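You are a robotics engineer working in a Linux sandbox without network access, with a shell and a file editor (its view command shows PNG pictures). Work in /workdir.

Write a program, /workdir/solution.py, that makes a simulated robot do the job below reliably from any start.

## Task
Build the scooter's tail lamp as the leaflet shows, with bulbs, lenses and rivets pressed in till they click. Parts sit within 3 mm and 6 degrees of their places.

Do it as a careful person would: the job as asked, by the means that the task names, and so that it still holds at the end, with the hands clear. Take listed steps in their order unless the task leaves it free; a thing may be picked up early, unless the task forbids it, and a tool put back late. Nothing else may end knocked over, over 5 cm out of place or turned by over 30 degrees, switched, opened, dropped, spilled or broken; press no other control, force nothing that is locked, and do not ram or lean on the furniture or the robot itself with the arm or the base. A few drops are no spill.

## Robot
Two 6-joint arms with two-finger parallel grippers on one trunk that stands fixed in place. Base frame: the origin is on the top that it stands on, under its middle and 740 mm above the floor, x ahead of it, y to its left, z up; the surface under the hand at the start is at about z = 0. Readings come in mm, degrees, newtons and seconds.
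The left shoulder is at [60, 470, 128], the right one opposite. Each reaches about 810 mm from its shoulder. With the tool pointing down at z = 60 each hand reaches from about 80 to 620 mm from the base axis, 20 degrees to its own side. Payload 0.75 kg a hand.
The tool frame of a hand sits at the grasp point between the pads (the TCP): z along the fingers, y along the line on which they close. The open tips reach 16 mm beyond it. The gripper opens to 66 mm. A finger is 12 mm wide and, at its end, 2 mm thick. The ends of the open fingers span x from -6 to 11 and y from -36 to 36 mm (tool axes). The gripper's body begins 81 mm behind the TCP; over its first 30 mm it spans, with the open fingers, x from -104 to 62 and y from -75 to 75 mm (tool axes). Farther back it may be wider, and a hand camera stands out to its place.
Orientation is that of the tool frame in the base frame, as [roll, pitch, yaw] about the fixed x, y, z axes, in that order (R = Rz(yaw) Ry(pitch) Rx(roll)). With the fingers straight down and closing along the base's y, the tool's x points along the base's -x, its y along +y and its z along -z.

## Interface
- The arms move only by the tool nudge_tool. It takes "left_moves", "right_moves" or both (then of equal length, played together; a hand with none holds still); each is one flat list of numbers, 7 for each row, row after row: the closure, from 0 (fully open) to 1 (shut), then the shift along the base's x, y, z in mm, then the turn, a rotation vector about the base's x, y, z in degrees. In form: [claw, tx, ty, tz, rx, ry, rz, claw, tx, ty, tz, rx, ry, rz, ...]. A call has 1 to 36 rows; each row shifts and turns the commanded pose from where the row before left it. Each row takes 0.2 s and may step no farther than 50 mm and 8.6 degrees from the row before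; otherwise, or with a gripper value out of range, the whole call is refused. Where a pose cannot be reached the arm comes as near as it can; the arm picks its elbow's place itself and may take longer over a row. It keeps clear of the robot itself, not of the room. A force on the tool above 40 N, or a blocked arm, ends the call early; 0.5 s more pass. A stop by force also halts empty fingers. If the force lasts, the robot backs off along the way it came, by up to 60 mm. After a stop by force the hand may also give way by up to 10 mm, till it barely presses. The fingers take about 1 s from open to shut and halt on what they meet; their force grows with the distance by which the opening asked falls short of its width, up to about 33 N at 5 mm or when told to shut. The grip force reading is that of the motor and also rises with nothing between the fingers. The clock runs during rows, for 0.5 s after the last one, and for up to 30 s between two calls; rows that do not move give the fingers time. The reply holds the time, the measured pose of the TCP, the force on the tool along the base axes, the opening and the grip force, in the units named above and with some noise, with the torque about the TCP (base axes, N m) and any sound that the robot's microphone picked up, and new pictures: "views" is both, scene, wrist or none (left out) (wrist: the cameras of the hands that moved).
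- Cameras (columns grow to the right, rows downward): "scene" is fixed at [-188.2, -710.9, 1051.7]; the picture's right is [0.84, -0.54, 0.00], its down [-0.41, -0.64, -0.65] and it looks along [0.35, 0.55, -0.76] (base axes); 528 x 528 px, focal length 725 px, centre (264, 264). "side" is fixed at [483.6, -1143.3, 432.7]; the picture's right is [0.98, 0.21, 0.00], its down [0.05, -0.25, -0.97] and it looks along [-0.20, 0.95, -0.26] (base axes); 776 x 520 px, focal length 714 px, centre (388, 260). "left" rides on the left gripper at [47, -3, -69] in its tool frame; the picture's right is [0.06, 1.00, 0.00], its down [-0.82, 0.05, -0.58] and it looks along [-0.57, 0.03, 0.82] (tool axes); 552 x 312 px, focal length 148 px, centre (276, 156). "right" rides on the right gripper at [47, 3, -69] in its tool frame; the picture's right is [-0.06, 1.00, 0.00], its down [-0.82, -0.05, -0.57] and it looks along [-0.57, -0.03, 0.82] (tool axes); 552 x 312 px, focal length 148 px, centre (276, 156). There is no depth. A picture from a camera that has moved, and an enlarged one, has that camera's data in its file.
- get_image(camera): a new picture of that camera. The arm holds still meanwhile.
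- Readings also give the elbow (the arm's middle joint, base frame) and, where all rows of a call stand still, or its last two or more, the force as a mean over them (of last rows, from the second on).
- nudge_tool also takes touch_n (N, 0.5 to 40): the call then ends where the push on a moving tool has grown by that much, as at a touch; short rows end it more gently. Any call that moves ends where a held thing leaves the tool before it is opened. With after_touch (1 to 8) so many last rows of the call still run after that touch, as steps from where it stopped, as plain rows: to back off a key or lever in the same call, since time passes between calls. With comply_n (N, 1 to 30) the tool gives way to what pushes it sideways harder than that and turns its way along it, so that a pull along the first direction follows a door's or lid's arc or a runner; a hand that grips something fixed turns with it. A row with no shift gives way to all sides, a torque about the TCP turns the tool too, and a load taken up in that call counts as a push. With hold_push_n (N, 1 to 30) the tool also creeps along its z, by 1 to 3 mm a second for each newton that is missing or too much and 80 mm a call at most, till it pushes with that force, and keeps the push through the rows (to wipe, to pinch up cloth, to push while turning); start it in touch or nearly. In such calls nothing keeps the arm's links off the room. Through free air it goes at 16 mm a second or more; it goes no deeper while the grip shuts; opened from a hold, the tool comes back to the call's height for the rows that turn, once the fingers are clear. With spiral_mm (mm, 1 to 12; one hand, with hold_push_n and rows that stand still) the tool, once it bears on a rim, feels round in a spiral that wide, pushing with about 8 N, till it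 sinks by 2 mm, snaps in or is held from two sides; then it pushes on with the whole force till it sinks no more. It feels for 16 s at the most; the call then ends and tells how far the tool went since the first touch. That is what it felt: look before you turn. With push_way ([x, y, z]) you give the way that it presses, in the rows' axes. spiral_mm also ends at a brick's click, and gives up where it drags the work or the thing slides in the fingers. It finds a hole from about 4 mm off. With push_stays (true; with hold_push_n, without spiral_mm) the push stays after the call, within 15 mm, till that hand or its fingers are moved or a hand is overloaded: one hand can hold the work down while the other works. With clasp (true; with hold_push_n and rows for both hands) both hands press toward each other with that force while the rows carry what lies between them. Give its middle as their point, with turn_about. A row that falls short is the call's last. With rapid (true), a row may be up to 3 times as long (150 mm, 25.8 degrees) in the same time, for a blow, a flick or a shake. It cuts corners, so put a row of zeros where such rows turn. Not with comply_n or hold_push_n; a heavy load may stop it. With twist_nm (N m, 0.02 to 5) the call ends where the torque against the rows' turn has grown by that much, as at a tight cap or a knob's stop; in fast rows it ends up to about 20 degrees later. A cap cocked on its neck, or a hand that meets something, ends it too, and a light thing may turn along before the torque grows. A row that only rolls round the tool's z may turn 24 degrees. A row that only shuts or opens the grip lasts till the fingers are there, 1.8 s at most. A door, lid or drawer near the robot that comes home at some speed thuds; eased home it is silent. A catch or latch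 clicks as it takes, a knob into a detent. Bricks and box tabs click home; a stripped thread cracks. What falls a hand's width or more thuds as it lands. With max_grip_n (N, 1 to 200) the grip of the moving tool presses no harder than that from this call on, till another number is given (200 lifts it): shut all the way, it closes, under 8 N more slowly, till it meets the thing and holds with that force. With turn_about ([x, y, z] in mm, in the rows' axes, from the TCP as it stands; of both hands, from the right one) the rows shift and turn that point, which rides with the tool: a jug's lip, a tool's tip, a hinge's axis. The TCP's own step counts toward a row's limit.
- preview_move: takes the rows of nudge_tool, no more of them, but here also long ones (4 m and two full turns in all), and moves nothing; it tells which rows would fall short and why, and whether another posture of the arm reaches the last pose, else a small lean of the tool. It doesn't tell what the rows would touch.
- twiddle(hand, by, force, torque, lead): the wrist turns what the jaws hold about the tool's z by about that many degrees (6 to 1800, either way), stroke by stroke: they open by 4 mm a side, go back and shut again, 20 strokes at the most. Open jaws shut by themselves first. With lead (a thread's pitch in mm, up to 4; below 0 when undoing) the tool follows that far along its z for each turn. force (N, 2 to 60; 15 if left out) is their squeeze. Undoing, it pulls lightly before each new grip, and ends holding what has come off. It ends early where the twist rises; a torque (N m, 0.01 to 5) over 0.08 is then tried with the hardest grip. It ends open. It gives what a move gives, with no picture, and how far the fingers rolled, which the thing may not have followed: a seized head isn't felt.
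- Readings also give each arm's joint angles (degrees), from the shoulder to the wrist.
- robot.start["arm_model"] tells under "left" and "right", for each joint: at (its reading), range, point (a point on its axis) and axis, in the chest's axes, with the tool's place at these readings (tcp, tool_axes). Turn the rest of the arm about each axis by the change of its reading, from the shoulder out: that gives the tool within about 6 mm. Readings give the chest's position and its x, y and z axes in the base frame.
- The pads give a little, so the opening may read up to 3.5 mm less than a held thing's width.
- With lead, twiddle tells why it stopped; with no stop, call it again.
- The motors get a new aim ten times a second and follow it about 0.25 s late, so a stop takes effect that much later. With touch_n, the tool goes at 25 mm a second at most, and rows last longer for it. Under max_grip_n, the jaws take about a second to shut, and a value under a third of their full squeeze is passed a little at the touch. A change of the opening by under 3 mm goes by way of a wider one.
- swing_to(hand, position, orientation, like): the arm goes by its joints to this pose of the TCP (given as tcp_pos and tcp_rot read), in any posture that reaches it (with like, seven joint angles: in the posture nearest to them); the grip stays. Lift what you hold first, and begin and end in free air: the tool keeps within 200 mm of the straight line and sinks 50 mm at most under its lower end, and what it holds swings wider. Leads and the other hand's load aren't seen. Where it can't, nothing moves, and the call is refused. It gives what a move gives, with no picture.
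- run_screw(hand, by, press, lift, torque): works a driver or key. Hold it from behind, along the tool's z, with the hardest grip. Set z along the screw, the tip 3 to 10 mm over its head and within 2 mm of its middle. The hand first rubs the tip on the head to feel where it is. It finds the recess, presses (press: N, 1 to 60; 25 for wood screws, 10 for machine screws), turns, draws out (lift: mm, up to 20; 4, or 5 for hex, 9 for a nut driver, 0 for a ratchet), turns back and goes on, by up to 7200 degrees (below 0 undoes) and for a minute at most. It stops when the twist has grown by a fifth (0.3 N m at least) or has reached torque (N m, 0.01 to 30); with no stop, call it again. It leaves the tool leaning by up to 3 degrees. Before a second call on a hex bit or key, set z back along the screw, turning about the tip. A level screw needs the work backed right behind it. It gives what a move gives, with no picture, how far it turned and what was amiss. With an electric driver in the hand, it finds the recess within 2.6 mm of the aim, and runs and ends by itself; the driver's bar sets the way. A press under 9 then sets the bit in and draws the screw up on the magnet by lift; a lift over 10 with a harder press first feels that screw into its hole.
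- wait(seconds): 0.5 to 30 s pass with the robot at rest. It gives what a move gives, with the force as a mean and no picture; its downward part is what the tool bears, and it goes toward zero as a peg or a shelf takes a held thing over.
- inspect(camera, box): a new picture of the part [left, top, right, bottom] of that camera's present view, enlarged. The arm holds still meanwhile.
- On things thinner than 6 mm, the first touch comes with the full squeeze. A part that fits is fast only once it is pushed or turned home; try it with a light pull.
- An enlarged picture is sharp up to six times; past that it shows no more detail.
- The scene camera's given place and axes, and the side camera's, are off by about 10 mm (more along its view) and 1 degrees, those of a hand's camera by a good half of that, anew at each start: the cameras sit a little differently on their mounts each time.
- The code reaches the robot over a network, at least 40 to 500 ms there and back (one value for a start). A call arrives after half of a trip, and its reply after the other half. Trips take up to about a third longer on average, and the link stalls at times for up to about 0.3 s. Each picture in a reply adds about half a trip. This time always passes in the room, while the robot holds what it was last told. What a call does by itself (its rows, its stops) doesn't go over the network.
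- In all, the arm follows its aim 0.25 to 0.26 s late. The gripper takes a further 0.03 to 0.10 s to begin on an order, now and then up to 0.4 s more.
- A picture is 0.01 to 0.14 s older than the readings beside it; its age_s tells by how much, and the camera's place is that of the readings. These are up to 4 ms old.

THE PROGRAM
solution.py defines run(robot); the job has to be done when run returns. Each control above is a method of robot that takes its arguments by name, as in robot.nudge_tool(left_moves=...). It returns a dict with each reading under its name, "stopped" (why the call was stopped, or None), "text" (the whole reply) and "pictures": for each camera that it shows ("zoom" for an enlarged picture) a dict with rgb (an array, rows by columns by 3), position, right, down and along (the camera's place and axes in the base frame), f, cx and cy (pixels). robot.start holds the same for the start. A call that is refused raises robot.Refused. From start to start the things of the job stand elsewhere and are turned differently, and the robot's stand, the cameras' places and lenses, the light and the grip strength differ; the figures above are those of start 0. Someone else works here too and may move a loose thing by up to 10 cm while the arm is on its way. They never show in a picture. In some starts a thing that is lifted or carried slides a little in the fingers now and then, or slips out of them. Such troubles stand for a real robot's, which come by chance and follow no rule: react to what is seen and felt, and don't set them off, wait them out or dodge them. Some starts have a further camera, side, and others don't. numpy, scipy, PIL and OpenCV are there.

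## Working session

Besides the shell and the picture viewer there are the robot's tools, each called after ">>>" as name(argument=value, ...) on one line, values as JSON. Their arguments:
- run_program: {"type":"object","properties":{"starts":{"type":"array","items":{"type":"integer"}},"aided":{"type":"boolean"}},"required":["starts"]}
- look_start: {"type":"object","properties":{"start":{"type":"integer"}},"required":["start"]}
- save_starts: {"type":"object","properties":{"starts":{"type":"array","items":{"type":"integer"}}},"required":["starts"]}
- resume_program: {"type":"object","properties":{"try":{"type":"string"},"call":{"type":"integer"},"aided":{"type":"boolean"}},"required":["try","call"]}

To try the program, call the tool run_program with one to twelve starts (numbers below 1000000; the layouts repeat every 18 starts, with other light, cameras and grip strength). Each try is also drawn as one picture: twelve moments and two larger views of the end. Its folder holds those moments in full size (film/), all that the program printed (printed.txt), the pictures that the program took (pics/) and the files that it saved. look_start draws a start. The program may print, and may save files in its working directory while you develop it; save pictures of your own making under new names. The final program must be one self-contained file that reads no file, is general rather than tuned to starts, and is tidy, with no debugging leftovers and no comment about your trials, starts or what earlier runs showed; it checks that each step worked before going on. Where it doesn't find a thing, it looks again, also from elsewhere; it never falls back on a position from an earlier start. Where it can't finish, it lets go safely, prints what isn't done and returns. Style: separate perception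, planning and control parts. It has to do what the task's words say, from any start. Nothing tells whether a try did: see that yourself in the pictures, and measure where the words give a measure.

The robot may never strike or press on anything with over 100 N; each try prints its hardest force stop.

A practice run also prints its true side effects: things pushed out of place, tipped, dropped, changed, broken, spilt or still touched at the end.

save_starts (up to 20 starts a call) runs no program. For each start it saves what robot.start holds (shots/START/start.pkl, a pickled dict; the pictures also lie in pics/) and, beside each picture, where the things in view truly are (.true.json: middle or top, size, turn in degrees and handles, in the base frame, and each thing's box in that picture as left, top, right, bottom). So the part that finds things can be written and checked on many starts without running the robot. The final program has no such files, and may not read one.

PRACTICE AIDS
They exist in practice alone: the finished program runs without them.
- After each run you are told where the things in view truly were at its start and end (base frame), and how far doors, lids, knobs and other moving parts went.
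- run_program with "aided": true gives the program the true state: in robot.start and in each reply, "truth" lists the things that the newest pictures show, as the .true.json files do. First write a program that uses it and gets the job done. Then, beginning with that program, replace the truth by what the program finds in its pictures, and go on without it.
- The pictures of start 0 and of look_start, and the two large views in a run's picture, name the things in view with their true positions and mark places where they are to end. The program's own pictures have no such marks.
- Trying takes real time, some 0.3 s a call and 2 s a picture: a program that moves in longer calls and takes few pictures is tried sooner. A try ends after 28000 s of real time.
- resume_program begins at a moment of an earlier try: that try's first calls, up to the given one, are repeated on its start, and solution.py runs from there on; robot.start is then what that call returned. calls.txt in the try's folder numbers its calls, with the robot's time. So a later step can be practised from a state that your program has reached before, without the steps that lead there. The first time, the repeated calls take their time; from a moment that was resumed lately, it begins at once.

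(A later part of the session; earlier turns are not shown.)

View /workdir/v/a.png

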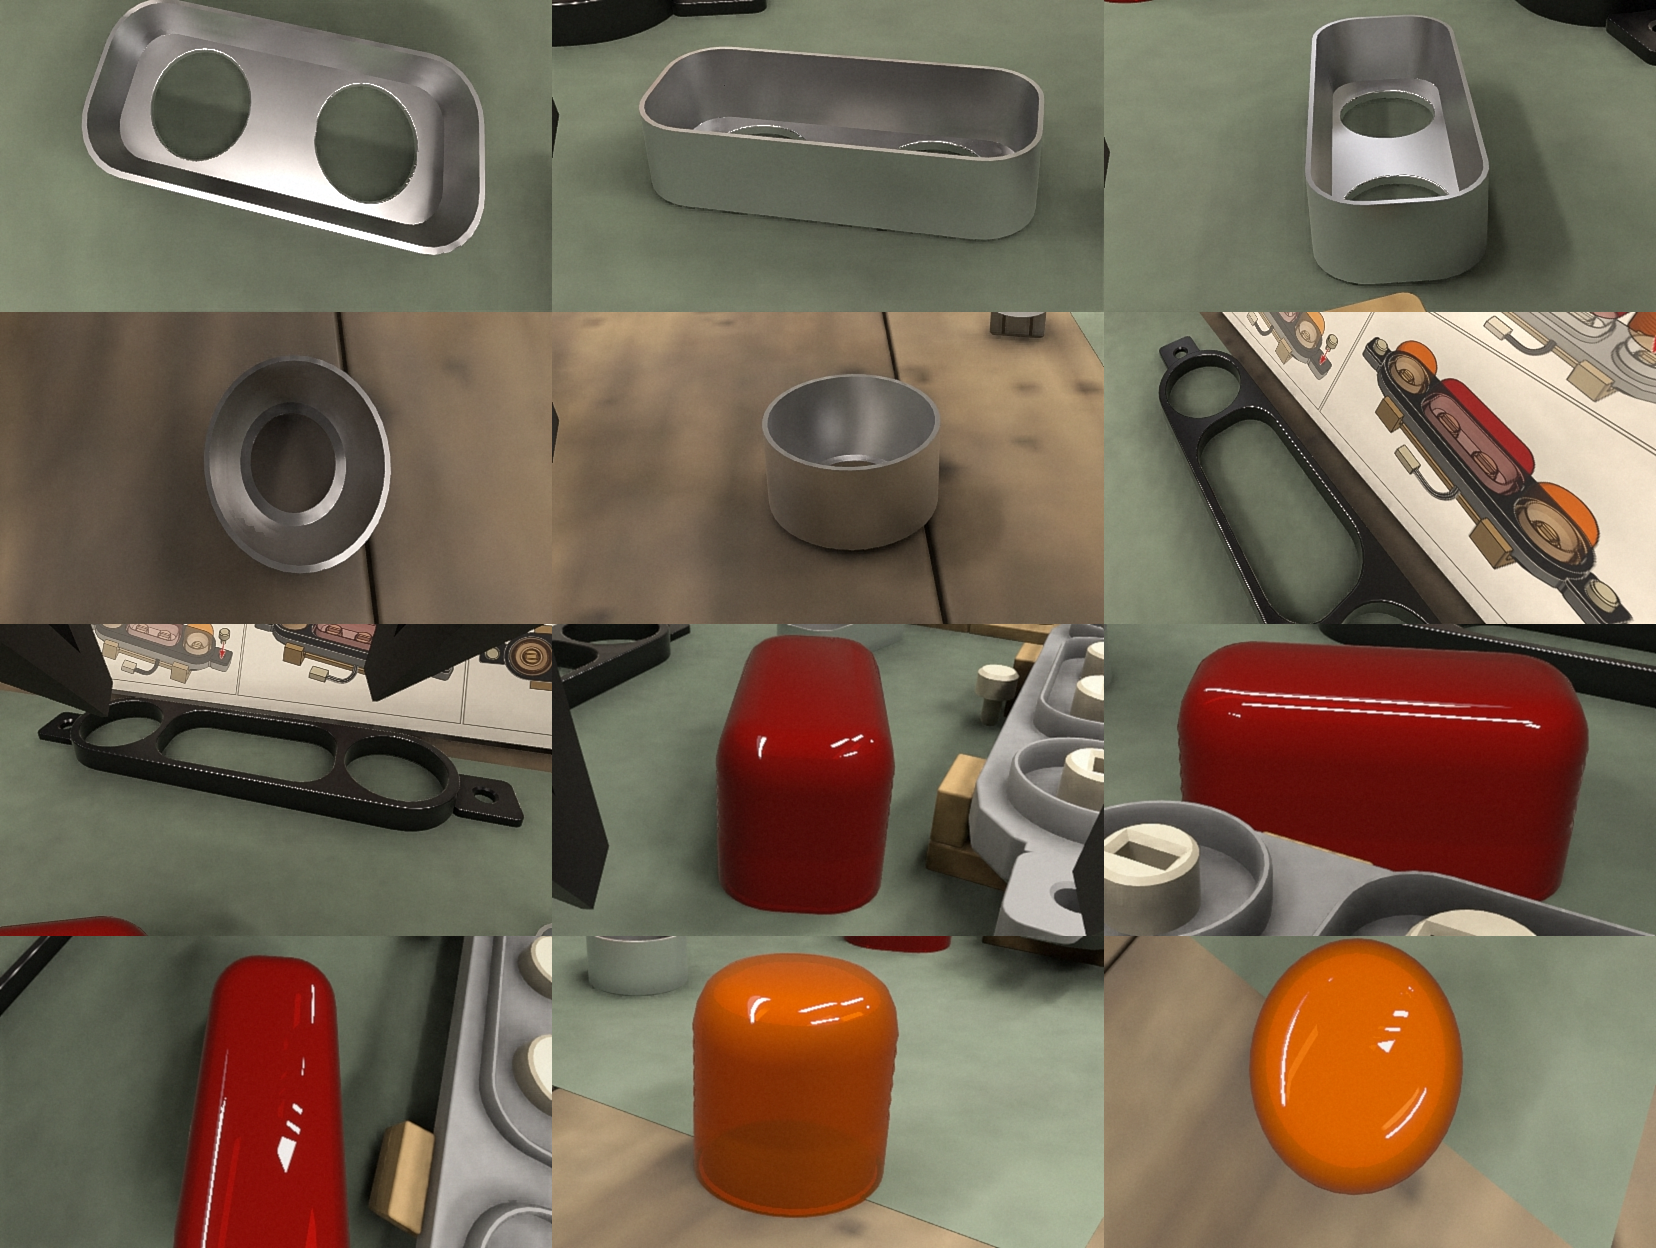

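```bash
cd /workdir && ls . src dev runs && wc -l src/* && cat src/a_head.py
```

```text
.:
dev
mk.py
mont.py
pics
py
runs
shots
solution.py
src
start0
tr.py
v

dev:
cam.py
e1.py
e2.py
e3.py
e4.py
e4b.py
ed.py
ef.py
fric.py
hfit.py
kfit.py
kin.py
lg.py
plot.py
pre.py
rec.py
sfit.py
x0.py

runs:
002_start1
003_start1
004_start1
004_start14
004_start3
005_start1
006_start1
007_start1

src:
a_head.py
b_shapes.py
c_control.py
d_vision.py
  164 src/a_head.py
  212 src/b_shapes.py
  110 src/c_control.py
  258 src/d_vision.py
  744 total
"""Builds the scooter's tail lamp as the leaflet shows.

Order of work: reflectors, clear bulbs, orange bulbs, lenses, surround, rivets.

The file has five parts: geometry, control, perception, planning and the job.
Lengths are in mm, angles in degrees, forces in newtons. A pose is a 4 x 4 matrix
in the base frame unless its name says otherwise.
"""
from dataclasses import dataclass, field

import cv2
import numpy as np
from scipy.optimize import least_squares
from scipy.spatial.transform import Rotation

# =============================================================================
# Geometry
# =============================================================================

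UP = np.array([0.0, 0.0, 1.0])


def rot(vector):
    """Rotation matrix of a rotation vector."""
    return cv2.Rodrigues(np.radians(np.asarray(vector, float)))[0]


def rotvec(matrix):
    return Rotation.from_matrix(matrix[:3, :3]).as_rotvec(degrees=True)


def pose(position=(0, 0, 0), rotation=None):
    out = np.eye(4)
    out[:3, 3] = position
    if rotation is not None:
        out[:3, :3] = rotation
    return out


def flat_pose(x, y, z=0.0, yaw=0.0):
    return pose((x, y, z), rot((0, 0, yaw)))


def inverse(frame):
    back = frame[:3, :3].T
    return pose(-back @ frame[:3, 3], back)


def carry(frame, points):
    """Points given in a frame, expressed in that frame's parent."""
    return np.asarray(points, float) @ frame[:3, :3].T + frame[:3, 3]


def shifted(frame, shift):
    return pose(frame[:3, 3] + shift, frame[:3, :3])


def nudged(frame, step):
    """A frame after a shift and a turn (six numbers) along its own axes."""
    return frame @ pose(step[:3], rot(step[3:]))


def difference(frame, other):
    """The six numbers that nudge one frame onto the other."""
    step = inverse(frame) @ other
    return np.r_[step[:3, 3], rotvec(step)]


def yaw_of(frame):
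    return np.degrees(np.arctan2(frame[1, 0], frame[0, 0]))


def tilt_of(frame):
    return np.degrees(np.arccos(np.clip(frame[2, 2], -1, 1)))


def wrap(angle, period=360.0):
    return (angle + period / 2) % period - period / 2


def norm(vectors):
    return np.linalg.norm(vectors, axis=-1)


def unit(vectors):
    return vectors / np.maximum(norm(vectors), 1e-9)[..., None]


def hand_rotation(yaw, lean=0.0, roll=0.0):
    """Fingers down. At yaw 0 they close along y; a positive lean lowers the camera's side."""
    return rot((0, 0, yaw)) @ rot((0, -lean, 0)) @ rot((roll, 0, 0)) @ np.diag([-1.0, 1.0, -1.0])


class Linkage:
    """One arm's kinematics: waist, shoulder, elbow, forearm roll, wrist pitch, tool roll."""

    LOW = np.array([-170.0, -85.0, 14.0, -120.0, 12.0, -168.0])
    HIGH = np.array([170.0, 76.0, 158.0, 120.0, 122.0, 168.0])

    def __init__(self, model, chest):
        points = np.array(model["point"]) + chest
        self.shoulder = points[1]
        self.upper = norm(points[3] - points[1])
        self.fore = norm(points[5] - points[3])
        self.hand = norm(np.array(model["tcp"]) + chest - points[5])

    def chain(self, q):
        """The tool's pose, and each joint's axis and a point on it."""
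        waist = rot((0, 0, q[0]))
        elbow = self.shoulder + waist @ rot((0, q[1], 0))[:, 2] * self.upper
        fore = waist @ rot((0, q[1] + q[2] - 90, 0)) @ rot((q[3], 0, 0))
        wrist = elbow + fore[:, 0] * self.fore
        tool = fore @ rot((0, q[4] + 90, 0)) @ rot((0, 0, q[5]))
        axes = np.array([UP, waist[:, 1], waist[:, 1], fore[:, 0], fore[:, 1], tool[:, 2]])
        points = np.array([self.shoulder, self.shoulder, elbow, wrist, wrist, wrist])
        return pose(wrist + tool[:, 2] * self.hand, tool), axes, points

    def forward(self, q):
        return self.chain(q)[0]

    def solve(self, tool):
        """Joint angles for a tool pose; out of reach, the elbow comes out straight."""
        reach = tool[:3, 3] - tool[:3, 2] * self.hand - self.shoulder
        cosine = (reach @ reach - self.upper ** 2 - self.fore ** 2) / (2 * self.upper * self.fore)
        elbow = np.arccos(np.clip(cosine, -1, 1))
        shoulder = (np.arctan2(np.hypot(reach[0], reach[1]), reach[2])
                    - np.arctan2(self.fore * np.sin(elbow), self.upper + self.fore * np.cos(elbow)))
        q = np.degrees([np.arctan2(reach[1], reach[0]), shoulder, elbow])
        m = (rot((0, 0, q[0])) @ rot((0, q[1] + q[2] - 90, 0))).T @ tool[:3, :3]
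        wrist = [np.arctan2(m[1, 2], -m[2, 2]), np.arccos(np.clip(m[0, 2], -1, 1)),
                 np.arctan2(m[0, 1], -m[0, 0])]
        return np.r_[q, np.degrees(wrist)]

    def margin(self, tool):
        """Degrees left to the nearest joint limit; below zero the pose is out of reach."""
        q = self.solve(tool)
        return min((q - self.LOW).min(), (self.HIGH - q).min())

    def torques(self, q, force, point):
        """Joint torques (N m) that a force at a point of the hand exerts."""
        _, axes, points = self.chain(q)
        return (axes * np.cross(point - points, force)).sum(1) / 1000

    def weight_torques(self, q):
        tool, axes, points = self.chain(q)
        links = (((points[1] + points[2]) / 2, 7.8, 2), ((points[2] + points[3]) / 2, 7.4, 3),
                 (points[3] + 80 * tool[:3, 2], 7.8, 6))
        total = np.zeros(6)
        for centre, weight, joints in links:
            lever = centre - points[:joints]
            total[:joints] += weight * (axes[:joints, 1] * lever[:, 0] - axes[:joints, 0] * lever[:, 1])
        return total / 1000

    def line(self, start, end, step, turn):
        """Joint angles along a straight line, turning the way round that the wrist allows."""
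        q0, q1 = self.solve(start), self.solve(end)
        sweep = [self.forward(q0 + (q1 - q0) * s) for s in np.linspace(0, 1, 5)]
        angle = sum(norm(difference(a, b)[3:]) for a, b in zip(sweep, sweep[1:]))
        shift = end[:3, 3] - start[:3, 3]
        count = int(np.ceil(max(norm(shift) / step, angle / turn, 1e-6)))
        return [self.solve(pose(start[:3, 3] + shift * s, self.forward(q0 + (q1 - q0) * s)[:3, :3]))
                for s in np.arange(1, count + 1) / count]
```

```bash
cd /workdir && cat src/b_shapes.py src/c_control.py
```

```text
BRIGHT = np.array([1.0, 1.0, 1.0]) / 3      # how log colour changes from outside an edge to inside
DARK = -BRIGHT
ORANGE = np.array([0.3, 0.0, -0.3])
RED = np.array([0.3, -0.15, -0.15])
ANY = np.zeros(3)


@dataclass
class Edges:
    """Points on a thing's visible edges."""
    points: np.ndarray
    along: np.ndarray
    outward: np.ndarray
    contrast: np.ndarray

    def __getitem__(self, keep):
        return Edges(self.points[keep], self.along[keep], self.outward[keep], self.contrast[keep])

    def __len__(self):
        return len(self.points)

    @staticmethod
    def joined(pieces):
        return Edges(*(np.vstack([getattr(piece, name) for piece in pieces])
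                       for name in ("points", "along", "outward", "contrast")))


def loop(radius, z, half=(0.0, 0.0), at=(0.0, 0.0), contrast=ANY, spacing=3.0):
    """A level rounded rectangle: a rectangle of that half size, grown by the radius."""
    points, outward = [], []
    if radius:
        count = 4 * max(3, round(np.pi * radius / 2 / spacing))
        turn = (np.arange(count) + 0.5) * 2 * np.pi / count
        outward.append(np.c_[np.cos(turn), np.sin(turn)])
        points.append(np.sign(outward[0]) * half + radius * outward[0])
    for axis in (0, 1):
        count = int(np.ceil(2 * half[axis] / spacing))
        run = np.outer(((np.arange(count) + 0.5) / max(count, 1) * 2 - 1) * half[axis], np.eye(2)[axis])
        for side in (1, -1):
            outward.append(np.tile(side * np.eye(2)[1 - axis], (count, 1)))
            points.append(run + outward[-1] * (half[1 - axis] + radius))
    points, outward = np.vstack(points) + at, np.vstack(outward)
    outward = np.c_[outward, np.zeros(len(points))]
    return Edges(np.c_[points, np.full(len(points), z)], np.cross(UP, outward), outward,
                 np.tile(contrast, (len(points), 1)))


class Solid:
    """A convex body: a level rectangle, grown by a radius that changes with height."""

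    def __init__(self, profile, half=(0.0, 0.0), at=(0.0, 0.0), contrast=ANY):
        self.half, self.at, self.contrast = np.array(half, float), np.array(at, float), contrast
        profile = np.array(profile, float)
        turn = np.radians(np.add.outer([0, 90, 180, 270], np.linspace(0.01, 89.99, 10)).ravel())
        ways = np.c_[np.cos(turn), np.sin(turn)]
        self.cloud = np.vstack([np.c_[np.sign(ways) * half + radius * ways + at, np.full(len(ways), z)]
                                for radius, z in profile])
        self.centre = (self.cloud.min(0) + self.cloud.max(0)) / 2
        walls = unit(np.diff(profile, axis=0))[:, ::-1] * (1, -1)
        self.walls = np.vstack([walls, (0, -1), (0, 1)])
        self.levels = np.r_[(walls * profile[1:]).sum(1), -profile[0, 1], profile[-1, 1]]

    def distance(self, points):
        """A lower bound of the distance to the body; below zero inside it."""
        beyond = abs(points[..., :2] - self.at) - self.half
        radius = norm(np.maximum(beyond, 0)) + np.minimum(beyond.max(-1), 0)
        return (np.stack([radius, points[..., 2]], -1) @ self.walls.T - self.levels).max(-1)

    def covers(self, eye, points):
        """Which points the body hides from the eye."""
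        rays = points[:, None] + unit(eye - points)[:, None] * np.geomspace(0.5, 60, 20)[:, None]
        return self.distance(rays).min(1) < 0.1

    def outline(self, eye, count=56):
        sight = unit(self.centre - eye)
        across = unit(np.cross(sight, np.eye(3)[abs(sight).argmin()]))
        rays = self.cloud - eye
        flat = rays @ np.array([across, np.cross(sight, across)]).T / (rays @ sight)[:, None]
        hull = cv2.convexHull((1000 * flat).astype(np.float32), returnPoints=False).ravel()
        hull = np.r_[hull, hull[0]]
        run = np.r_[0, np.cumsum(norm(np.diff(flat[hull], axis=0)))]
        place = np.interp((np.arange(count) + 0.5) / count * run[-1], run, np.arange(len(hull)))
        first, second = self.cloud[hull[place.astype(int)]], self.cloud[hull[place.astype(int) + 1]]
        points = first + (second - first) * (place % 1)[:, None]
        outward = unit(np.cross(second - first, points - eye))
        outward *= np.sign(((points - self.centre) * outward).sum(1))[:, None]
        return Edges(points, np.cross(outward, unit(points - eye)), outward, np.tile(self.contrast, (count, 1)))


def prism(radius, bottom, top, half=(0.0, 0.0), at=(0.0, 0.0), contrast=ANY):
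    return Solid([(radius, bottom), (radius, top)], half, at, contrast)


def seen_through(mouth, eye, edges):
    """Those edges inside a hollow that the eye sees through the hollow's top."""
    top = mouth.cloud[:, 2].max()
    rays = eye - edges.points
    exits = edges.points + rays * ((top - edges.points[:, 2]) / np.maximum(rays[:, 2], 1e-3))[:, None]
    exits[:, 2] = mouth.centre[2]
    return edges[mouth.distance(exits) < -0.3]


class Shape:
    """A part's form. It stands on z = 0, and x is its long way."""

    def __init__(self, *solids):
        self.solids = solids
        self.cloud = np.vstack([solid.cloud for solid in solids])
        self.size = np.ptp(self.cloud, axis=0)
        self.centre = self.size[2] / 2 * UP

    def edges(self, eye):
        pieces = []
        for solid in self.solids:
            outline = solid.outline(eye, int(np.clip(1.2 * norm(np.ptp(solid.cloud, axis=0)), 28, 110)))
            for other in self.solids:
                if other is not solid:
                    outline = outline[~other.covers(eye, outline.points)]
            pieces.append(outline)
        return Edges.joined(pieces + self.inner_edges(eye))

    def inner_edges(self, eye):
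        return []


class Reflector(Shape):
    def __init__(self, radius, half, holes, hole, floor, height=20.0, wall=1.2):
        super().__init__(Solid([(radius - 0.6, 0), (radius, 0.8), (radius, height)], half))
        self.mouth = prism(radius - wall, 0, height, half)
        self.rim = loop(radius - wall, height, half, contrast=DARK)
        self.holes = Edges.joined([loop(hole, floor, at=(x, 0)) for x in holes])

    def inner_edges(self, eye):
        if eye[2] < 0:
            return [self.holes]
        return [self.rim, seen_through(self.mouth, eye, self.holes)] if eye[2] > self.size[2] else []


class Bulb(Shape):
    """A glass on a flat blade. The glass's floor and the blade's top show through the glass."""

    def __init__(self, profile, blade, contrast, floor_contrast):
        radius, z = profile[0]
        super().__init__(Solid(profile, contrast=contrast), prism(0.05, 0, z, blade))
        self.floor = loop(radius, z, contrast=floor_contrast, spacing=1.5)
        self.blade_top = loop(0, z + 0.3, blade, contrast=-floor_contrast, spacing=0.9)

    def inner_edges(self, eye):
        return [self.floor, self.blade_top] if unit(eye - self.centre)[2] > 0.3 else []


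class Rivet(Shape):
    def __init__(self, head, neck, shoulder, top, crown, stem, tip):
        super().__init__(Solid([(head, neck), (head, shoulder), (crown, top)]),
                         Solid([(tip, 0), (stem, 2), (stem, neck)]))
        self.crown = loop(crown, top, contrast=BRIGHT, spacing=1.5)

    def inner_edges(self, eye):
        return [self.crown] if eye[2] > self.size[2] else []


class Surround(Shape):
    def __init__(self, radius, height, tab, opening, corner, length, hole):
        ends = (-1, 1)
        super().__init__(prism(radius, 0, height, (76, 0), contrast=DARK),
                         *(prism(4.5, 0, tab, (10.5, 8.5), (115 * end, 0), DARK) for end in ends))
        windows = [(corner, height, (length - corner, opening - corner), (0, 0))]
        windows += [(opening, height, (0, 0), (76 * end, 0)) for end in ends]
        windows += [(hole, tab, (0, 0), (117 * end, 0)) for end in ends]
        self.windows = [(prism(r, 0, z, half, at), loop(r, z, half, at, BRIGHT, 5), loop(r, 0, half, at, BRIGHT, 5))
                        for r, z, half, at in windows]

    def inner_edges(self, eye):
        pieces = []
        for mouth, top, bottom in self.windows:
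            pieces += [top[((eye - top.points) * top.outward).sum(1) > 0], seen_through(mouth, eye, bottom)]
        return pieces


class Housing:
    """The lamp's housing in its jig. Its x runs lengthwise; z = 0 is the bench."""
    DECK, RIM, SOCKET_TOP, JIG = 32.5, 41.0, 44.0, 25.4
    STOP_AT, INDICATOR_AT, RIVET_AT = 20.0, 76.0, 117.0

    def __init__(self):
        pieces = [loop(13.2, self.RIM, (29.85, 5.85), contrast=DARK, spacing=5)]
        flanks = loop(0, self.DECK, (72, 27.95), spacing=5)
        pieces.append(flanks[flanks.outward[:, 0] == 0])
        for end in (1, -1):
            stop, indicator, rivet = ((end * u, 0) for u in (self.STOP_AT, self.INDICATOR_AT, self.RIVET_AT))
            tab = loop(4.5, self.DECK, (8.4, 8.4), rivet)
            pieces += [loop(11.0, self.SOCKET_TOP - 1.1, at=stop, contrast=BRIGHT),
                       loop(8.5, self.SOCKET_TOP - 1.1, at=indicator, contrast=BRIGHT, spacing=2.3),
                       loop(0, self.SOCKET_TOP - 1.4, (7.8, 2.5), stop, DARK),
                       loop(0, self.SOCKET_TOP - 1.4, (5.0, 2.2), indicator, DARK),
                       loop(19.05, self.RIM, at=indicator, contrast=DARK, spacing=5),
                       loop(4.1, self.DECK - 0.6, at=rivet, contrast=DARK, spacing=1.6),
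                       tab[tab.outward[:, 0] * end > -0.1]]
            for side in (1, -1):
                block = loop(0, self.JIG, (12.4, 4), (end * 62.5, side * 33.9), BRIGHT, 4)
                pieces.append(block[block.outward[:, 1] * side > -0.5])
        self.lines = Edges.joined(pieces)
        self.corners = np.array([(u, v, self.DECK) for u in (-131, 131) for v in (-16, 16)]
                                + [(u, v, self.JIG) for u in (-76, 76) for v in (-39, 39)], float)

    def edges(self, eye):
        return self.lines


HOUSING = Housing()


# =============================================================================
# Control
# =============================================================================

class Stopped(Exception):
    """A move ended early or could not be made."""


class Arm:
    """Moves one arm in true coordinates, making up for its joints' sag, friction and offsets."""

    STIFFNESS = np.radians([43.0, 265.0, 227.0, 78.0, 37.0, 10.4])   # N m a degree
    SAG = np.array([0.0, 0.09, 0.0, 0.0, 0.1, 0.0])
    SAG_PER_NM = np.array([0.0, 0.162, 0.15, 0.7, 0.4, 0.0])
    BAND = np.array([0.31, 0.14, 0.52, 0.19, 0.15, 0.37])            # friction's dead band
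    BAND_PER_NM = np.array([0.0, 0.089, 0.0, 0.0, 0.0, 0.0])
    LAG_ROWS = np.array([0.28, 0.0, 0.03, 0.06, 0.45, 0.2])          # behind the quickest joint
    OPENING = 66.0

    def __init__(self, robot, side):
        self.robot, self.side = robot, side
        self.sign = 1 if side == "left" else -1
        self.links = Linkage(robot.start["arm_model"][side], np.round(robot.start["chest position"]))
        self.offsets = np.zeros(6)      # true joint angles less their readings
        self.claw = 0.0
        self.sounds = []
        self._read(robot.start)
        self._guess_command()

    def reading_in(self, reply):
        turn = Rotation.from_euler("xyz", reply[self.side + "_tcp_rot"], degrees=True)
        return pose(reply[self.side + "_tcp_pos"], turn.as_matrix())

    def _read(self, reply):
        self.motors = self.links.solve(self.reading_in(reply))
        self.width = reply[self.side + "_width"]
        self.force = np.array(reply.get(self.side + "_mean force", reply[self.side + "_ft_force"]))

    @property
    def tool(self):
        """Where the tool truly is."""
        return self.links.forward(self.motors + self.offsets)

    def _give(self, motors):
        """How far the joints sag, and how wide their dead bands are."""
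        load = self.links.weight_torques(motors)
        return self.SAG + self.SAG_PER_NM * load, self.BAND + self.BAND_PER_NM * abs(load)

    def _guess_command(self):
        self.command = self.links.forward(self.motors - self._give(self.motors)[0])
        self.command_known = False

    def renew_command(self):
        """In free air, give an absolute aim, so that the commanded pose is known exactly."""
        position = np.round(self.command[:3, 3], 1)
        angles = np.round(Rotation.from_matrix(self.command[:3, :3]).as_euler("xyz", degrees=True), 1)
        try:
            reply = self.robot.swing_to(hand=self.side, position=position.tolist(), orientation=angles.tolist())
        except self.robot.Refused:
            return
        self._read(reply)
        self.command = pose(position, Rotation.from_euler("xyz", angles, degrees=True).as_matrix())
        self.command_known = not reply["stopped"]

    def _play(self, commands, **options):
        """Send commanded joint angles as rows."""
        rows, aims, aim = [], [], self.command
        for q in commands:
            goal = self.links.forward(q)
            shift, turn = goal[:3, 3] - aim[:3, 3], rotvec(goal[:3, :3] @ aim[:3, :3].T)
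            count = int(max(norm(shift) / 49, norm(turn) / 8.5)) + 1
            shift, turn = np.round(shift / count, 1), np.degrees(np.round(np.radians(turn / count), 4))
            for _ in range(count):
                aim = pose(aim[:3, 3] + shift, rot(turn) @ aim[:3, :3])
                rows.append([self.claw, *shift, *turn])
                aims.append(aim)
        for first in range(0, len(rows), 36):
            batch = np.array(rows[first:first + 36])
            reply = self.robot.nudge_tool(**{self.side + "_moves": batch.ravel().tolist()}, **options)
            self._read(reply)
            self.command = aims[first + len(batch) - 1]
            self.sounds += [word for word in ("click", "thud") if word in reply["text"].lower()]
            if reply["stopped"]:
                self._guess_command()
                raise Stopped(reply["stopped"])
        return reply

    def follow(self, path, rest=1, **options):
        """Run through true joint angles. The last row centres the dead bands, so nothing creeps."""
        path = np.vstack([self.motors, np.array(path) - self.offsets])
        path = np.vstack([path] + [path[-1]] * (rest + 1))
        commands, way = [], np.zeros(6)
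        for before, here, after in zip(path, path[1:], path[2:]):
            sag, band = self._give(here)
            way = np.clip(way + (here - before) / 0.04, -1, 1)
            commands.append(here - sag + band * way + self.LAG_ROWS * (after - before) / 2)
        return self._play(commands + [path[-1] - sag], **options)

    def move(self, *goals, step=40.0, turn=7.5, **options):
        """Go through tool poses along straight lines, easing into the last one."""
        path, here = [self.motors + self.offsets], self.tool
        for goal in goals:
            path += self.links.line(here, goal, step, turn)
            here = goal
        last = path[-1] - path[-2]
        if abs(last).max() > 1.0:
            path[-1:] = [path[-1] - last * share for share in (0.4, 0.1, 0.0)]
        return self.follow(path[1:], **options)
```

```bash
cd /workdir && cat src/d_vision.py; cat dev/e4.py dev/rec.py dev/pre.py dev/lg.py
```

```text
# =============================================================================
# Perception
# =============================================================================

class View:
    """A picture with its camera's true pose."""

    def __init__(self, picture, camera):
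        self.rgb = picture["rgb"]
        self.logs = cv2.GaussianBlur(np.log(self.rgb.astype(np.float32) + 20), (0, 0), 0.6)
        self.smooth = cv2.GaussianBlur(self.rgb.astype(np.float32), (0, 0), 0.6)
        self.f = picture["f"]
        self.centre = np.array([picture["cx"], picture["cy"]]) - 0.5
        self.camera = camera
        self.clear = np.zeros(self.rgb.shape[:2], np.uint8)
        self.clear[2:-2, 2:-2] = 1

    @property
    def eye(self):
        return self.camera[:3, 3]

    def project(self, points):
        local = (points - self.eye) @ self.camera[:3, :3]
        return local[..., :2] / np.maximum(local[..., 2:], 1.0) * self.f + self.centre

    def pixels_per_mm(self, point):
        return self.f / max((point - self.eye) @ self.camera[:3, 2], 1.0)

    def hide(self, points, margin=2):
        """Leave out what lies behind a convex body."""
        hull = cv2.convexHull(np.clip(self.project(points), -2e4, 2e4).round().astype(np.int32))
        cv2.fillConvexPoly(self.clear, hull, 0)
        cv2.polylines(self.clear, [hull], True, 0, 2 * margin + 1)

    def shows(self, pixels):
        height, width = self.clear.shape
        return self.clear[np.clip(pixels[..., 1].round(), 0, height - 1).astype(int),
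                          np.clip(pixels[..., 0].round(), 0, width - 1).astype(int)] > 0

    def plan(self, low, high, z, image=None):
        """The picture laid on a level plane, one pixel a millimetre, and where it is valid."""
        x, y = np.meshgrid(np.arange(low[0], high[0]), np.arange(low[1], high[1]), indexing="ij")
        pixels = self.project(np.dstack([x, y, np.full(x.shape, z)]))
        return sample(self.logs if image is None else image, pixels), self.shows(pixels)

    def trace(self, edges, frame):
        """Where edges lie in the picture, and their outward directions there."""
        pixels = self.project(carry(frame, edges.points))
        along = self.project(carry(frame, edges.points + 0.05 * edges.along)) - pixels
        outward = self.project(carry(frame, edges.points + 0.05 * edges.outward)) - pixels
        normals = unit(along[:, ::-1] * (1, -1))
        return pixels, normals * np.where((normals * outward).sum(1) < 0, -1, 1)[:, None]

    def nearest_edges(self, pixels, normals, contrast, reach):
        """How far along each normal the picture has a fitting edge, and whether it has one."""
        steps = np.arange(-np.ceil(reach) - 1, np.ceil(reach) + 1.1, 0.5)
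        lines = pixels[:, None] + normals[:, None] * steps[:, None]
        sideways = (normals[:, ::-1] * (1, -1))[:, None]
        profile = sum(sample(self.smooth, lines + k * sideways) for k in (-1.2, 0, 1.2)) / 3
        drop = (profile[:, :-2] - profile[:, 2:]) / (profile.mean(1, keepdims=True) + 20)
        strength, steps = edge_strength(drop, contrast[:, None]), steps[2:-2]
        before, here, after = strength[:, :-2], strength[:, 1:-1], strength[:, 2:]
        peaks = np.where((here >= before) & (here >= after) & (here > 0.025), here, 0)
        best = (np.sqrt(peaks) * np.exp(-0.5 * (steps / reach) ** 2)).argmax(1)
        a, b, c = (values[np.arange(len(best)), best] for values in (before, here, after))
        found = peaks.max(1) > 0
        offsets = np.where(found, steps[best] + 0.25 * (a - c) / np.minimum(a - 2 * b + c, -1e-6), 0)
        return offsets, found & self.shows(pixels + normals * offsets[:, None])


def sample(image, pixels):
    pixels = pixels.astype(np.float32)
    return cv2.remap(image, pixels[..., 0], pixels[..., 1], cv2.INTER_LINEAR, borderMode=cv2.BORDER_REPLICATE)


def edge_strength(drop, contrast):
    """How well a fall in log colour across an edge agrees with the expected contrast."""
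    grey = drop @ BRIGHT
    any_kind = np.sqrt(np.maximum(9 * ((drop * drop) @ BRIGHT) - 8 * grey * grey, 0))
    return np.where(contrast.any(-1), np.einsum("...k,...k->...", drop, contrast), any_kind)


@dataclass
class Fit:
    frame: np.ndarray
    support: float            # the share of the edges in view that the pictures bear out
    shown: float              # the share of the edges that is in view
    information: np.ndarray   # inverse covariance of a nudge of the frame


def fit_edges(shape, views, guess, spread, reach, start=None):
    """Lay a shape's edges on the pictures'. The pose lies within the spread (six numbers) of the guess."""
    frame = guess if start is None else start
    prior = np.diag(1 / np.square(spread))
    for share in (1.0, 1.0, 0.6, 0.35, 0.2, 0.0, 0.0):
        slopes, gaps, weights, scales, total = [], [], [], [], 0
        for view in views:
            edges = shape.edges(carry(inverse(frame), view.eye))
            pixels, normals = view.trace(edges, frame)
            keep = view.shows(pixels)
            total += len(edges)
            if not keep.any():
                continue
            edges, pixels, normals = edges[keep], pixels[keep], normals[keep]
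            zoom = view.pixels_per_mm(frame[:3, 3])
            window = max(2.0, 0.5 * zoom, share * reach * zoom)
            offsets, found = view.nearest_edges(pixels, normals, edges.contrast, window)
            moved = [view.project(carry(nudged(frame, step), edges.points)) for step in np.eye(6) * 1e-3]
            slopes.append(((np.array(moved) - pixels) * normals).sum(2).T * 1e3)
            gaps.append(offsets)
            weights.append(found)
            scales.append(np.full(len(edges), window / 2))
        if not slopes:
            return Fit(frame, 0.0, 0.0, prior)
        slopes, gaps, found, scales = (np.concatenate(v) for v in (slopes, gaps, weights, scales))
        pull, step = difference(frame, guess), np.zeros(6)
        for widen in (3, 2, 1, 1, 1):
            misfit = (gaps - slopes @ step) / scales
            weight = found / (1 + (misfit / widen) ** 2) ** 2 / scales ** 2
            information = slopes.T @ (slopes * weight[:, None]) + prior
            step = np.linalg.solve(information, slopes.T @ (weight * gaps) + prior @ pull)
        frame = nudged(frame, step)
    return Fit(frame, np.mean(found & (abs(misfit) < 1)), len(gaps) / total, information)


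def peaks_of(image, apart, most):
    """The highest local maxima, as rows and columns."""
    spots = np.argwhere((image == cv2.dilate(image, np.ones((2 * apart + 1,) * 2, np.uint8))) & (image > 0))
    return spots[np.argsort(-image[spots[:, 0], spots[:, 1]])[:most]]


def find_housing(view):
    """Look for four bright sockets in a row and fit the housing to them."""
    low = view.eye[:2] - 320
    plan, valid = view.plan(low, low + 640, Housing.SOCKET_TOP)
    bright = cv2.morphologyEx(plan.mean(2), cv2.MORPH_CLOSE, np.ones((7, 7), np.uint8))
    ring = cv2.circle(np.zeros((33, 33), np.uint8), (16, 16), 16, 1)
    around = cv2.dilate(cv2.GaussianBlur(plan.mean(2), (0, 0), 2), ring)
    spots = (cv2.GaussianBlur(bright, (0, 0), 3.5) - around) * valid
    peaks = peaks_of(cv2.GaussianBlur(np.maximum(spots, 0), (0, 0), 2), 10, 40)
    inner = (1 - Housing.STOP_AT / Housing.INDICATOR_AT) / 2
    rows = []
    for a in peaks:
        for b in peaks:
            scale = norm(b - a) / (2 * Housing.INDICATOR_AT)
            if tuple(b[::-1]) > tuple(a[::-1]) and 0.85 < scale < 1.15:
                weakest = min(spots[tuple(np.round(a + (b - a) * s).astype(int))] for s in (0, inner, 1 - inner, 1))
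                rows.append((weakest, scale, low + (a + b) / 2, b - a))
    best = Fit(pose(), 0.0, 0.0, np.eye(6))
    for _, scale, middle, way in sorted(rows, key=lambda row: -row[0])[:3]:
        top = view.eye + (np.r_[middle, Housing.SOCKET_TOP] - view.eye) / scale
        guess = flat_pose(*(top - Housing.SOCKET_TOP * UP), np.degrees(np.arctan2(way[1], way[0])))
        for reach in (4.0, 3.0):
            fit = fit_edges(HOUSING, [view], guess, (10, 10, 20, 6, 6, 6), reach)
            guess = fit.frame
        best = max(best, fit, key=lambda f: f.support)
        if best.support > 0.7:
            break
    return best


class HandCamera:
    """Takes pictures with a hand's camera and says where it truly was."""

    SIGHT = rot((0, -9, 0))[:, 2]     # the middle of the field that the fingers leave free, in tool axes

    def __init__(self, robot, arm):
        self.robot, self.arm = robot, arm
        self.whole = robot.start["pictures"][arm.side]
        self.pairs = []
        self.note_given_place(robot.start)
        self.mount = self.given_mount

    @staticmethod
    def given_pose(picture):
        u, _, v = np.linalg.svd(np.array([picture["right"], picture["down"], picture["along"]]).T)
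        return pose(picture["position"], u @ v)

    def note_given_place(self, reply):
        """Learn how the place that comes with a picture follows from the tool's reading."""
        self.pairs.append((self.arm.reading_in(reply), self.given_pose(reply["pictures"][self.arm.side])))
        terms = np.vstack([np.c_[tool[:3, :3], np.eye(3)] for tool, _ in self.pairs] + [0.1 * np.eye(6)[3:]])
        gaps = np.concatenate([(camera - tool)[:3, 3] for tool, camera in self.pairs] + [np.zeros(3)])
        solution = np.linalg.lstsq(terms, gaps, rcond=None)[0]
        turns = Rotation.from_matrix([(inverse(tool) @ camera)[:3, :3] for tool, camera in self.pairs])
        self.given_mount, self.given_shift = pose(solution[:3], turns.mean().as_matrix()), solution[3:]

    def motors_at(self, picture):
        camera = shifted(self.given_pose(picture), -self.given_shift)
        return self.arm.links.solve(camera @ inverse(self.given_mount))

    def view_of(self, picture):
        tool = self.arm.links.forward(self.motors_at(picture) + self.arm.offsets)
        view = View(picture, tool @ self.mount)
        view.tool, view.picture = tool, picture
        for finger in Hand.fingers(self.arm.width):
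            view.hide(carry(tool, finger))
        return view

    def look(self, points, margin=10.0):
        """An enlarged picture of these points."""
        whole = View(self.whole, self.arm.tool @ self.mount)
        size = np.array(whole.clear.shape[::-1], float)
        pixels = np.clip(whole.project(points), 0, size)
        low, high = pixels.min(0), pixels.max(0)
        extent = high - low + 2 * margin * whole.pixels_per_mm(points.mean(0))
        box = size * np.clip((extent / size).max(), 1 / 6, 0.9)
        corner = np.clip((low + high - box) / 2, 0, size - box)
        return self.look_at_box(np.r_[corner, np.minimum(corner + box, size)])

    def look_at_box(self, box):
        reply = self.robot.inspect(camera=self.arm.side, box=[float(v) for v in box])
        return self.view_of(reply["pictures"]["zoom"])

    def watching(self, target, distance, rotation):
        """The tool pose that has a target in the middle of the free field."""
        return pose(target - rotation @ (self.SIGHT * distance + self.mount[:3, 3]), rotation)


class Calibration:
    """Finds the joints' offsets, the cameras' mounts and the housing's pose from pictures of the housing."""

    SPREAD = np.r_[1.0, 0.6, 0.6, 2.5, 2.0, 1.5, 6.0, 6.0, 6.0, 0.5, 0.5, 0.5]
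    PLAY = np.diag(np.square([0.15, 0.15, 0.2, 0.06, 0.06, 0.06]))

    def __init__(self, cameras):
        self.cameras = cameras
        self.sightings = []
        self.values = None
        self.housing = None

    def add(self, camera, view, fit):
        weight = np.linalg.cholesky(np.linalg.inv(np.linalg.inv(fit.information) + self.PLAY)).T
        self.sightings.append((camera, view.picture, inverse(view.camera) @ fit.frame, weight))
        if self.values is None:
            self.values = np.r_[np.zeros(12 * len(self.cameras)), fit.frame[:2, 3], 0.0, yaw_of(fit.frame)]
        motors = [camera.motors_at(picture) for camera, picture, _, _ in self.sightings]
        self.values = least_squares(self._misfit, self.values, args=(motors,), loss="soft_l1", f_scale=2.5,
                                    x_scale="jac", max_nfev=25, ftol=1e-4).x
        self._apply(self.values)

    def count(self, camera):
        return sum(sighting[0] is camera for sighting in self.sightings)

    def _apply(self, values):
        for camera, own in zip(self.cameras, values[:-4].reshape(-1, 12)):
            camera.arm.offsets, camera.mount = own[:6], nudged(camera.given_mount, own[6:])
        self.housing = flat_pose(*values[-4:])

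    def _misfit(self, values, motors):
        self._apply(values)
        terms = [(values[:-4].reshape(-1, 12) / self.SPREAD).ravel(), values[-2:-1] / 1.0]
        for (camera, _, seen, weight), q in zip(self.sightings, motors):
            tool = camera.arm.links.forward(q + camera.arm.offsets)
            terms.append(weight @ difference(tool @ camera.mount @ seen, self.housing))
        return np.concatenate(terms)


class Hand:
    @staticmethod
    def fingers(w): return [np.array([(x,s*(w/2+y),z) for x,y,z in [(-6,0,16),(8,0,16),(-6,3,16),(8,3,16),(-15,0,-50),(15,0,-50),(-15,30,-50),(15,30,-50)]]) for s in(1,-1)]
CAL=[(260,0,5,-12),(200,-30,15,0),(220,-60,12,0),(200,-125,5,12),(190,-180,10,15),(150,-10,28,0),(200,45,0,-10),(290,0,5,-35),(140,0,0,-5),(180,0,-22,-15)]
def calibrate(robot,arms,cams):
    cal=Calibration(cams)
    for a in arms: a.renew_command(); a.move(pose([280,a.sign*330,240],hand_rotation(-a.sign*20)))
    for a,c in zip(arms,cams):
        for d,yaw,lean,roll in CAL:
            t=np.r_[270,-20,40.] if cal.housing is None else carry(cal.housing,[0,0,40])
            G=c.watching(t,d,hand_rotation(yaw*a.sign,lean,roll*a.sign))
            if a.links.margin(G)<0: print('skip',d,yaw); continue
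            r=a.move(G,views='wrist'); c.note_given_place(r)
            v=c.look_at_box([92,0,460,208]) if cal.housing is None else c.look(carry(cal.housing,HOUSING.corners),25 if cal.count(c)<2 else 6)
            f=find_housing(v)
            if f.support>.6: cal.add(c,v,f)
            robot.note('cal',sup=f.support,shown=f.shown,pred=difference(f.frame,cal.housing),z=G[2,3])
        a.move(pose([280,a.sign*330,240],hand_rotation(-a.sign*20)))
    robot.note('calres',values=cal.values,res=cal._misfit(cal.values,[c.motors_at(p) for c,p,_,_ in cal.sightings]))
    return cal
def nv(robot,tag,v,**kw): robot.note('view',what=tag,camera=v.camera,tool=v.tool,**kw)
import pickle as _pk, time as _tm, os as _os, cv2 as _cv
class Rec:
    """dev only: records all calls"""
    def __init__(s, robot):
        s._r=robot; s.Refused=robot.Refused; s.start=robot.start; s.n=0
        s.f=open('log.pkl','wb'); s._dump('start',{},robot.start,0)
    def _dump(s,name,kw,r,dt):
        q=dict(r); q['pictures']={c:{k:(v if k!='rgb' else _cv.imencode('.png',v)[1]) for k,v in p.items()} for c,p in r.get('pictures',{}).items()}
        _pk.dump(dict(n=s.n,name=name,kw=kw,r=q,dt=dt),s.f); s.f.flush()
    def note(s,tag,**kw):
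        _pk.dump(dict(n=s.n,name='note',tag=tag,kw=kw,r={}),s.f); s.f.flush()
    def __getattr__(s,name):
        fn=getattr(s._r,name)
        def call(**kw):
            t=_tm.time(); r=fn(**kw); s.n+=1; s._dump(name,kw,r,_tm.time()-t); return r
        return call
import sys; sys.path[:0]=['/workdir/dev','/workdir']
import numpy as np,cv2,pickle,json,time
from lg import load
from kin import *
from plot import plot
from mont import mont
np.set_printoptions(precision=2,suppress=True,linewidth=200)
from cam import *
def getviews(L,what=None):
    import solution as S
    out=[]
    for e in L:
        if e['name']=='inspect': p=e['r']['pictures']['zoom']
        if e.get('tag')=='view' and what in(None,e['kw']['what']):
            v=S.View(p,e['kw']['camera']); v.kw=e['kw']; v.tool=e['kw']['tool']; v.n=e['n']; out.append(v)
    return out
def big(v,s=1,gamma=1):
    return cv2.resize((255*(v.rgb[...,::-1]/255.)**gamma).astype(np.uint8),None,fx=s,fy=s,interpolation=cv2.INTER_CUBIC)
def dots(im,uv,s=1,col=(0,255,0),r=1):
    for u in np.atleast_2d(uv):
        if abs(u).max()<5000: cv2.circle(im,tuple(int(v) for v in np.round(((u+.5)*s-.5)*16)),int(r*16),col,-1,cv2.LINE_AA,4)
    return im
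import pickle,cv2,glob,numpy as np
def rundir(run,start=None):
    return sorted(glob.glob(f'/workdir/runs/{int(run):03d}_'+(f'start{start}' if start is not None else '*')))[0]
def load(run,start=None,decode=True):
    out=[]
    with open(rundir(run,start)+'/log.pkl','rb') as h:
        while True:
            try: e=pickle.load(h)
            except Exception: break
            if decode:
                for p in e['r'].get('pictures',{}).values(): p['rgb']=cv2.imdecode(p['rgb'],1)
            out.append(e)
    return out
```

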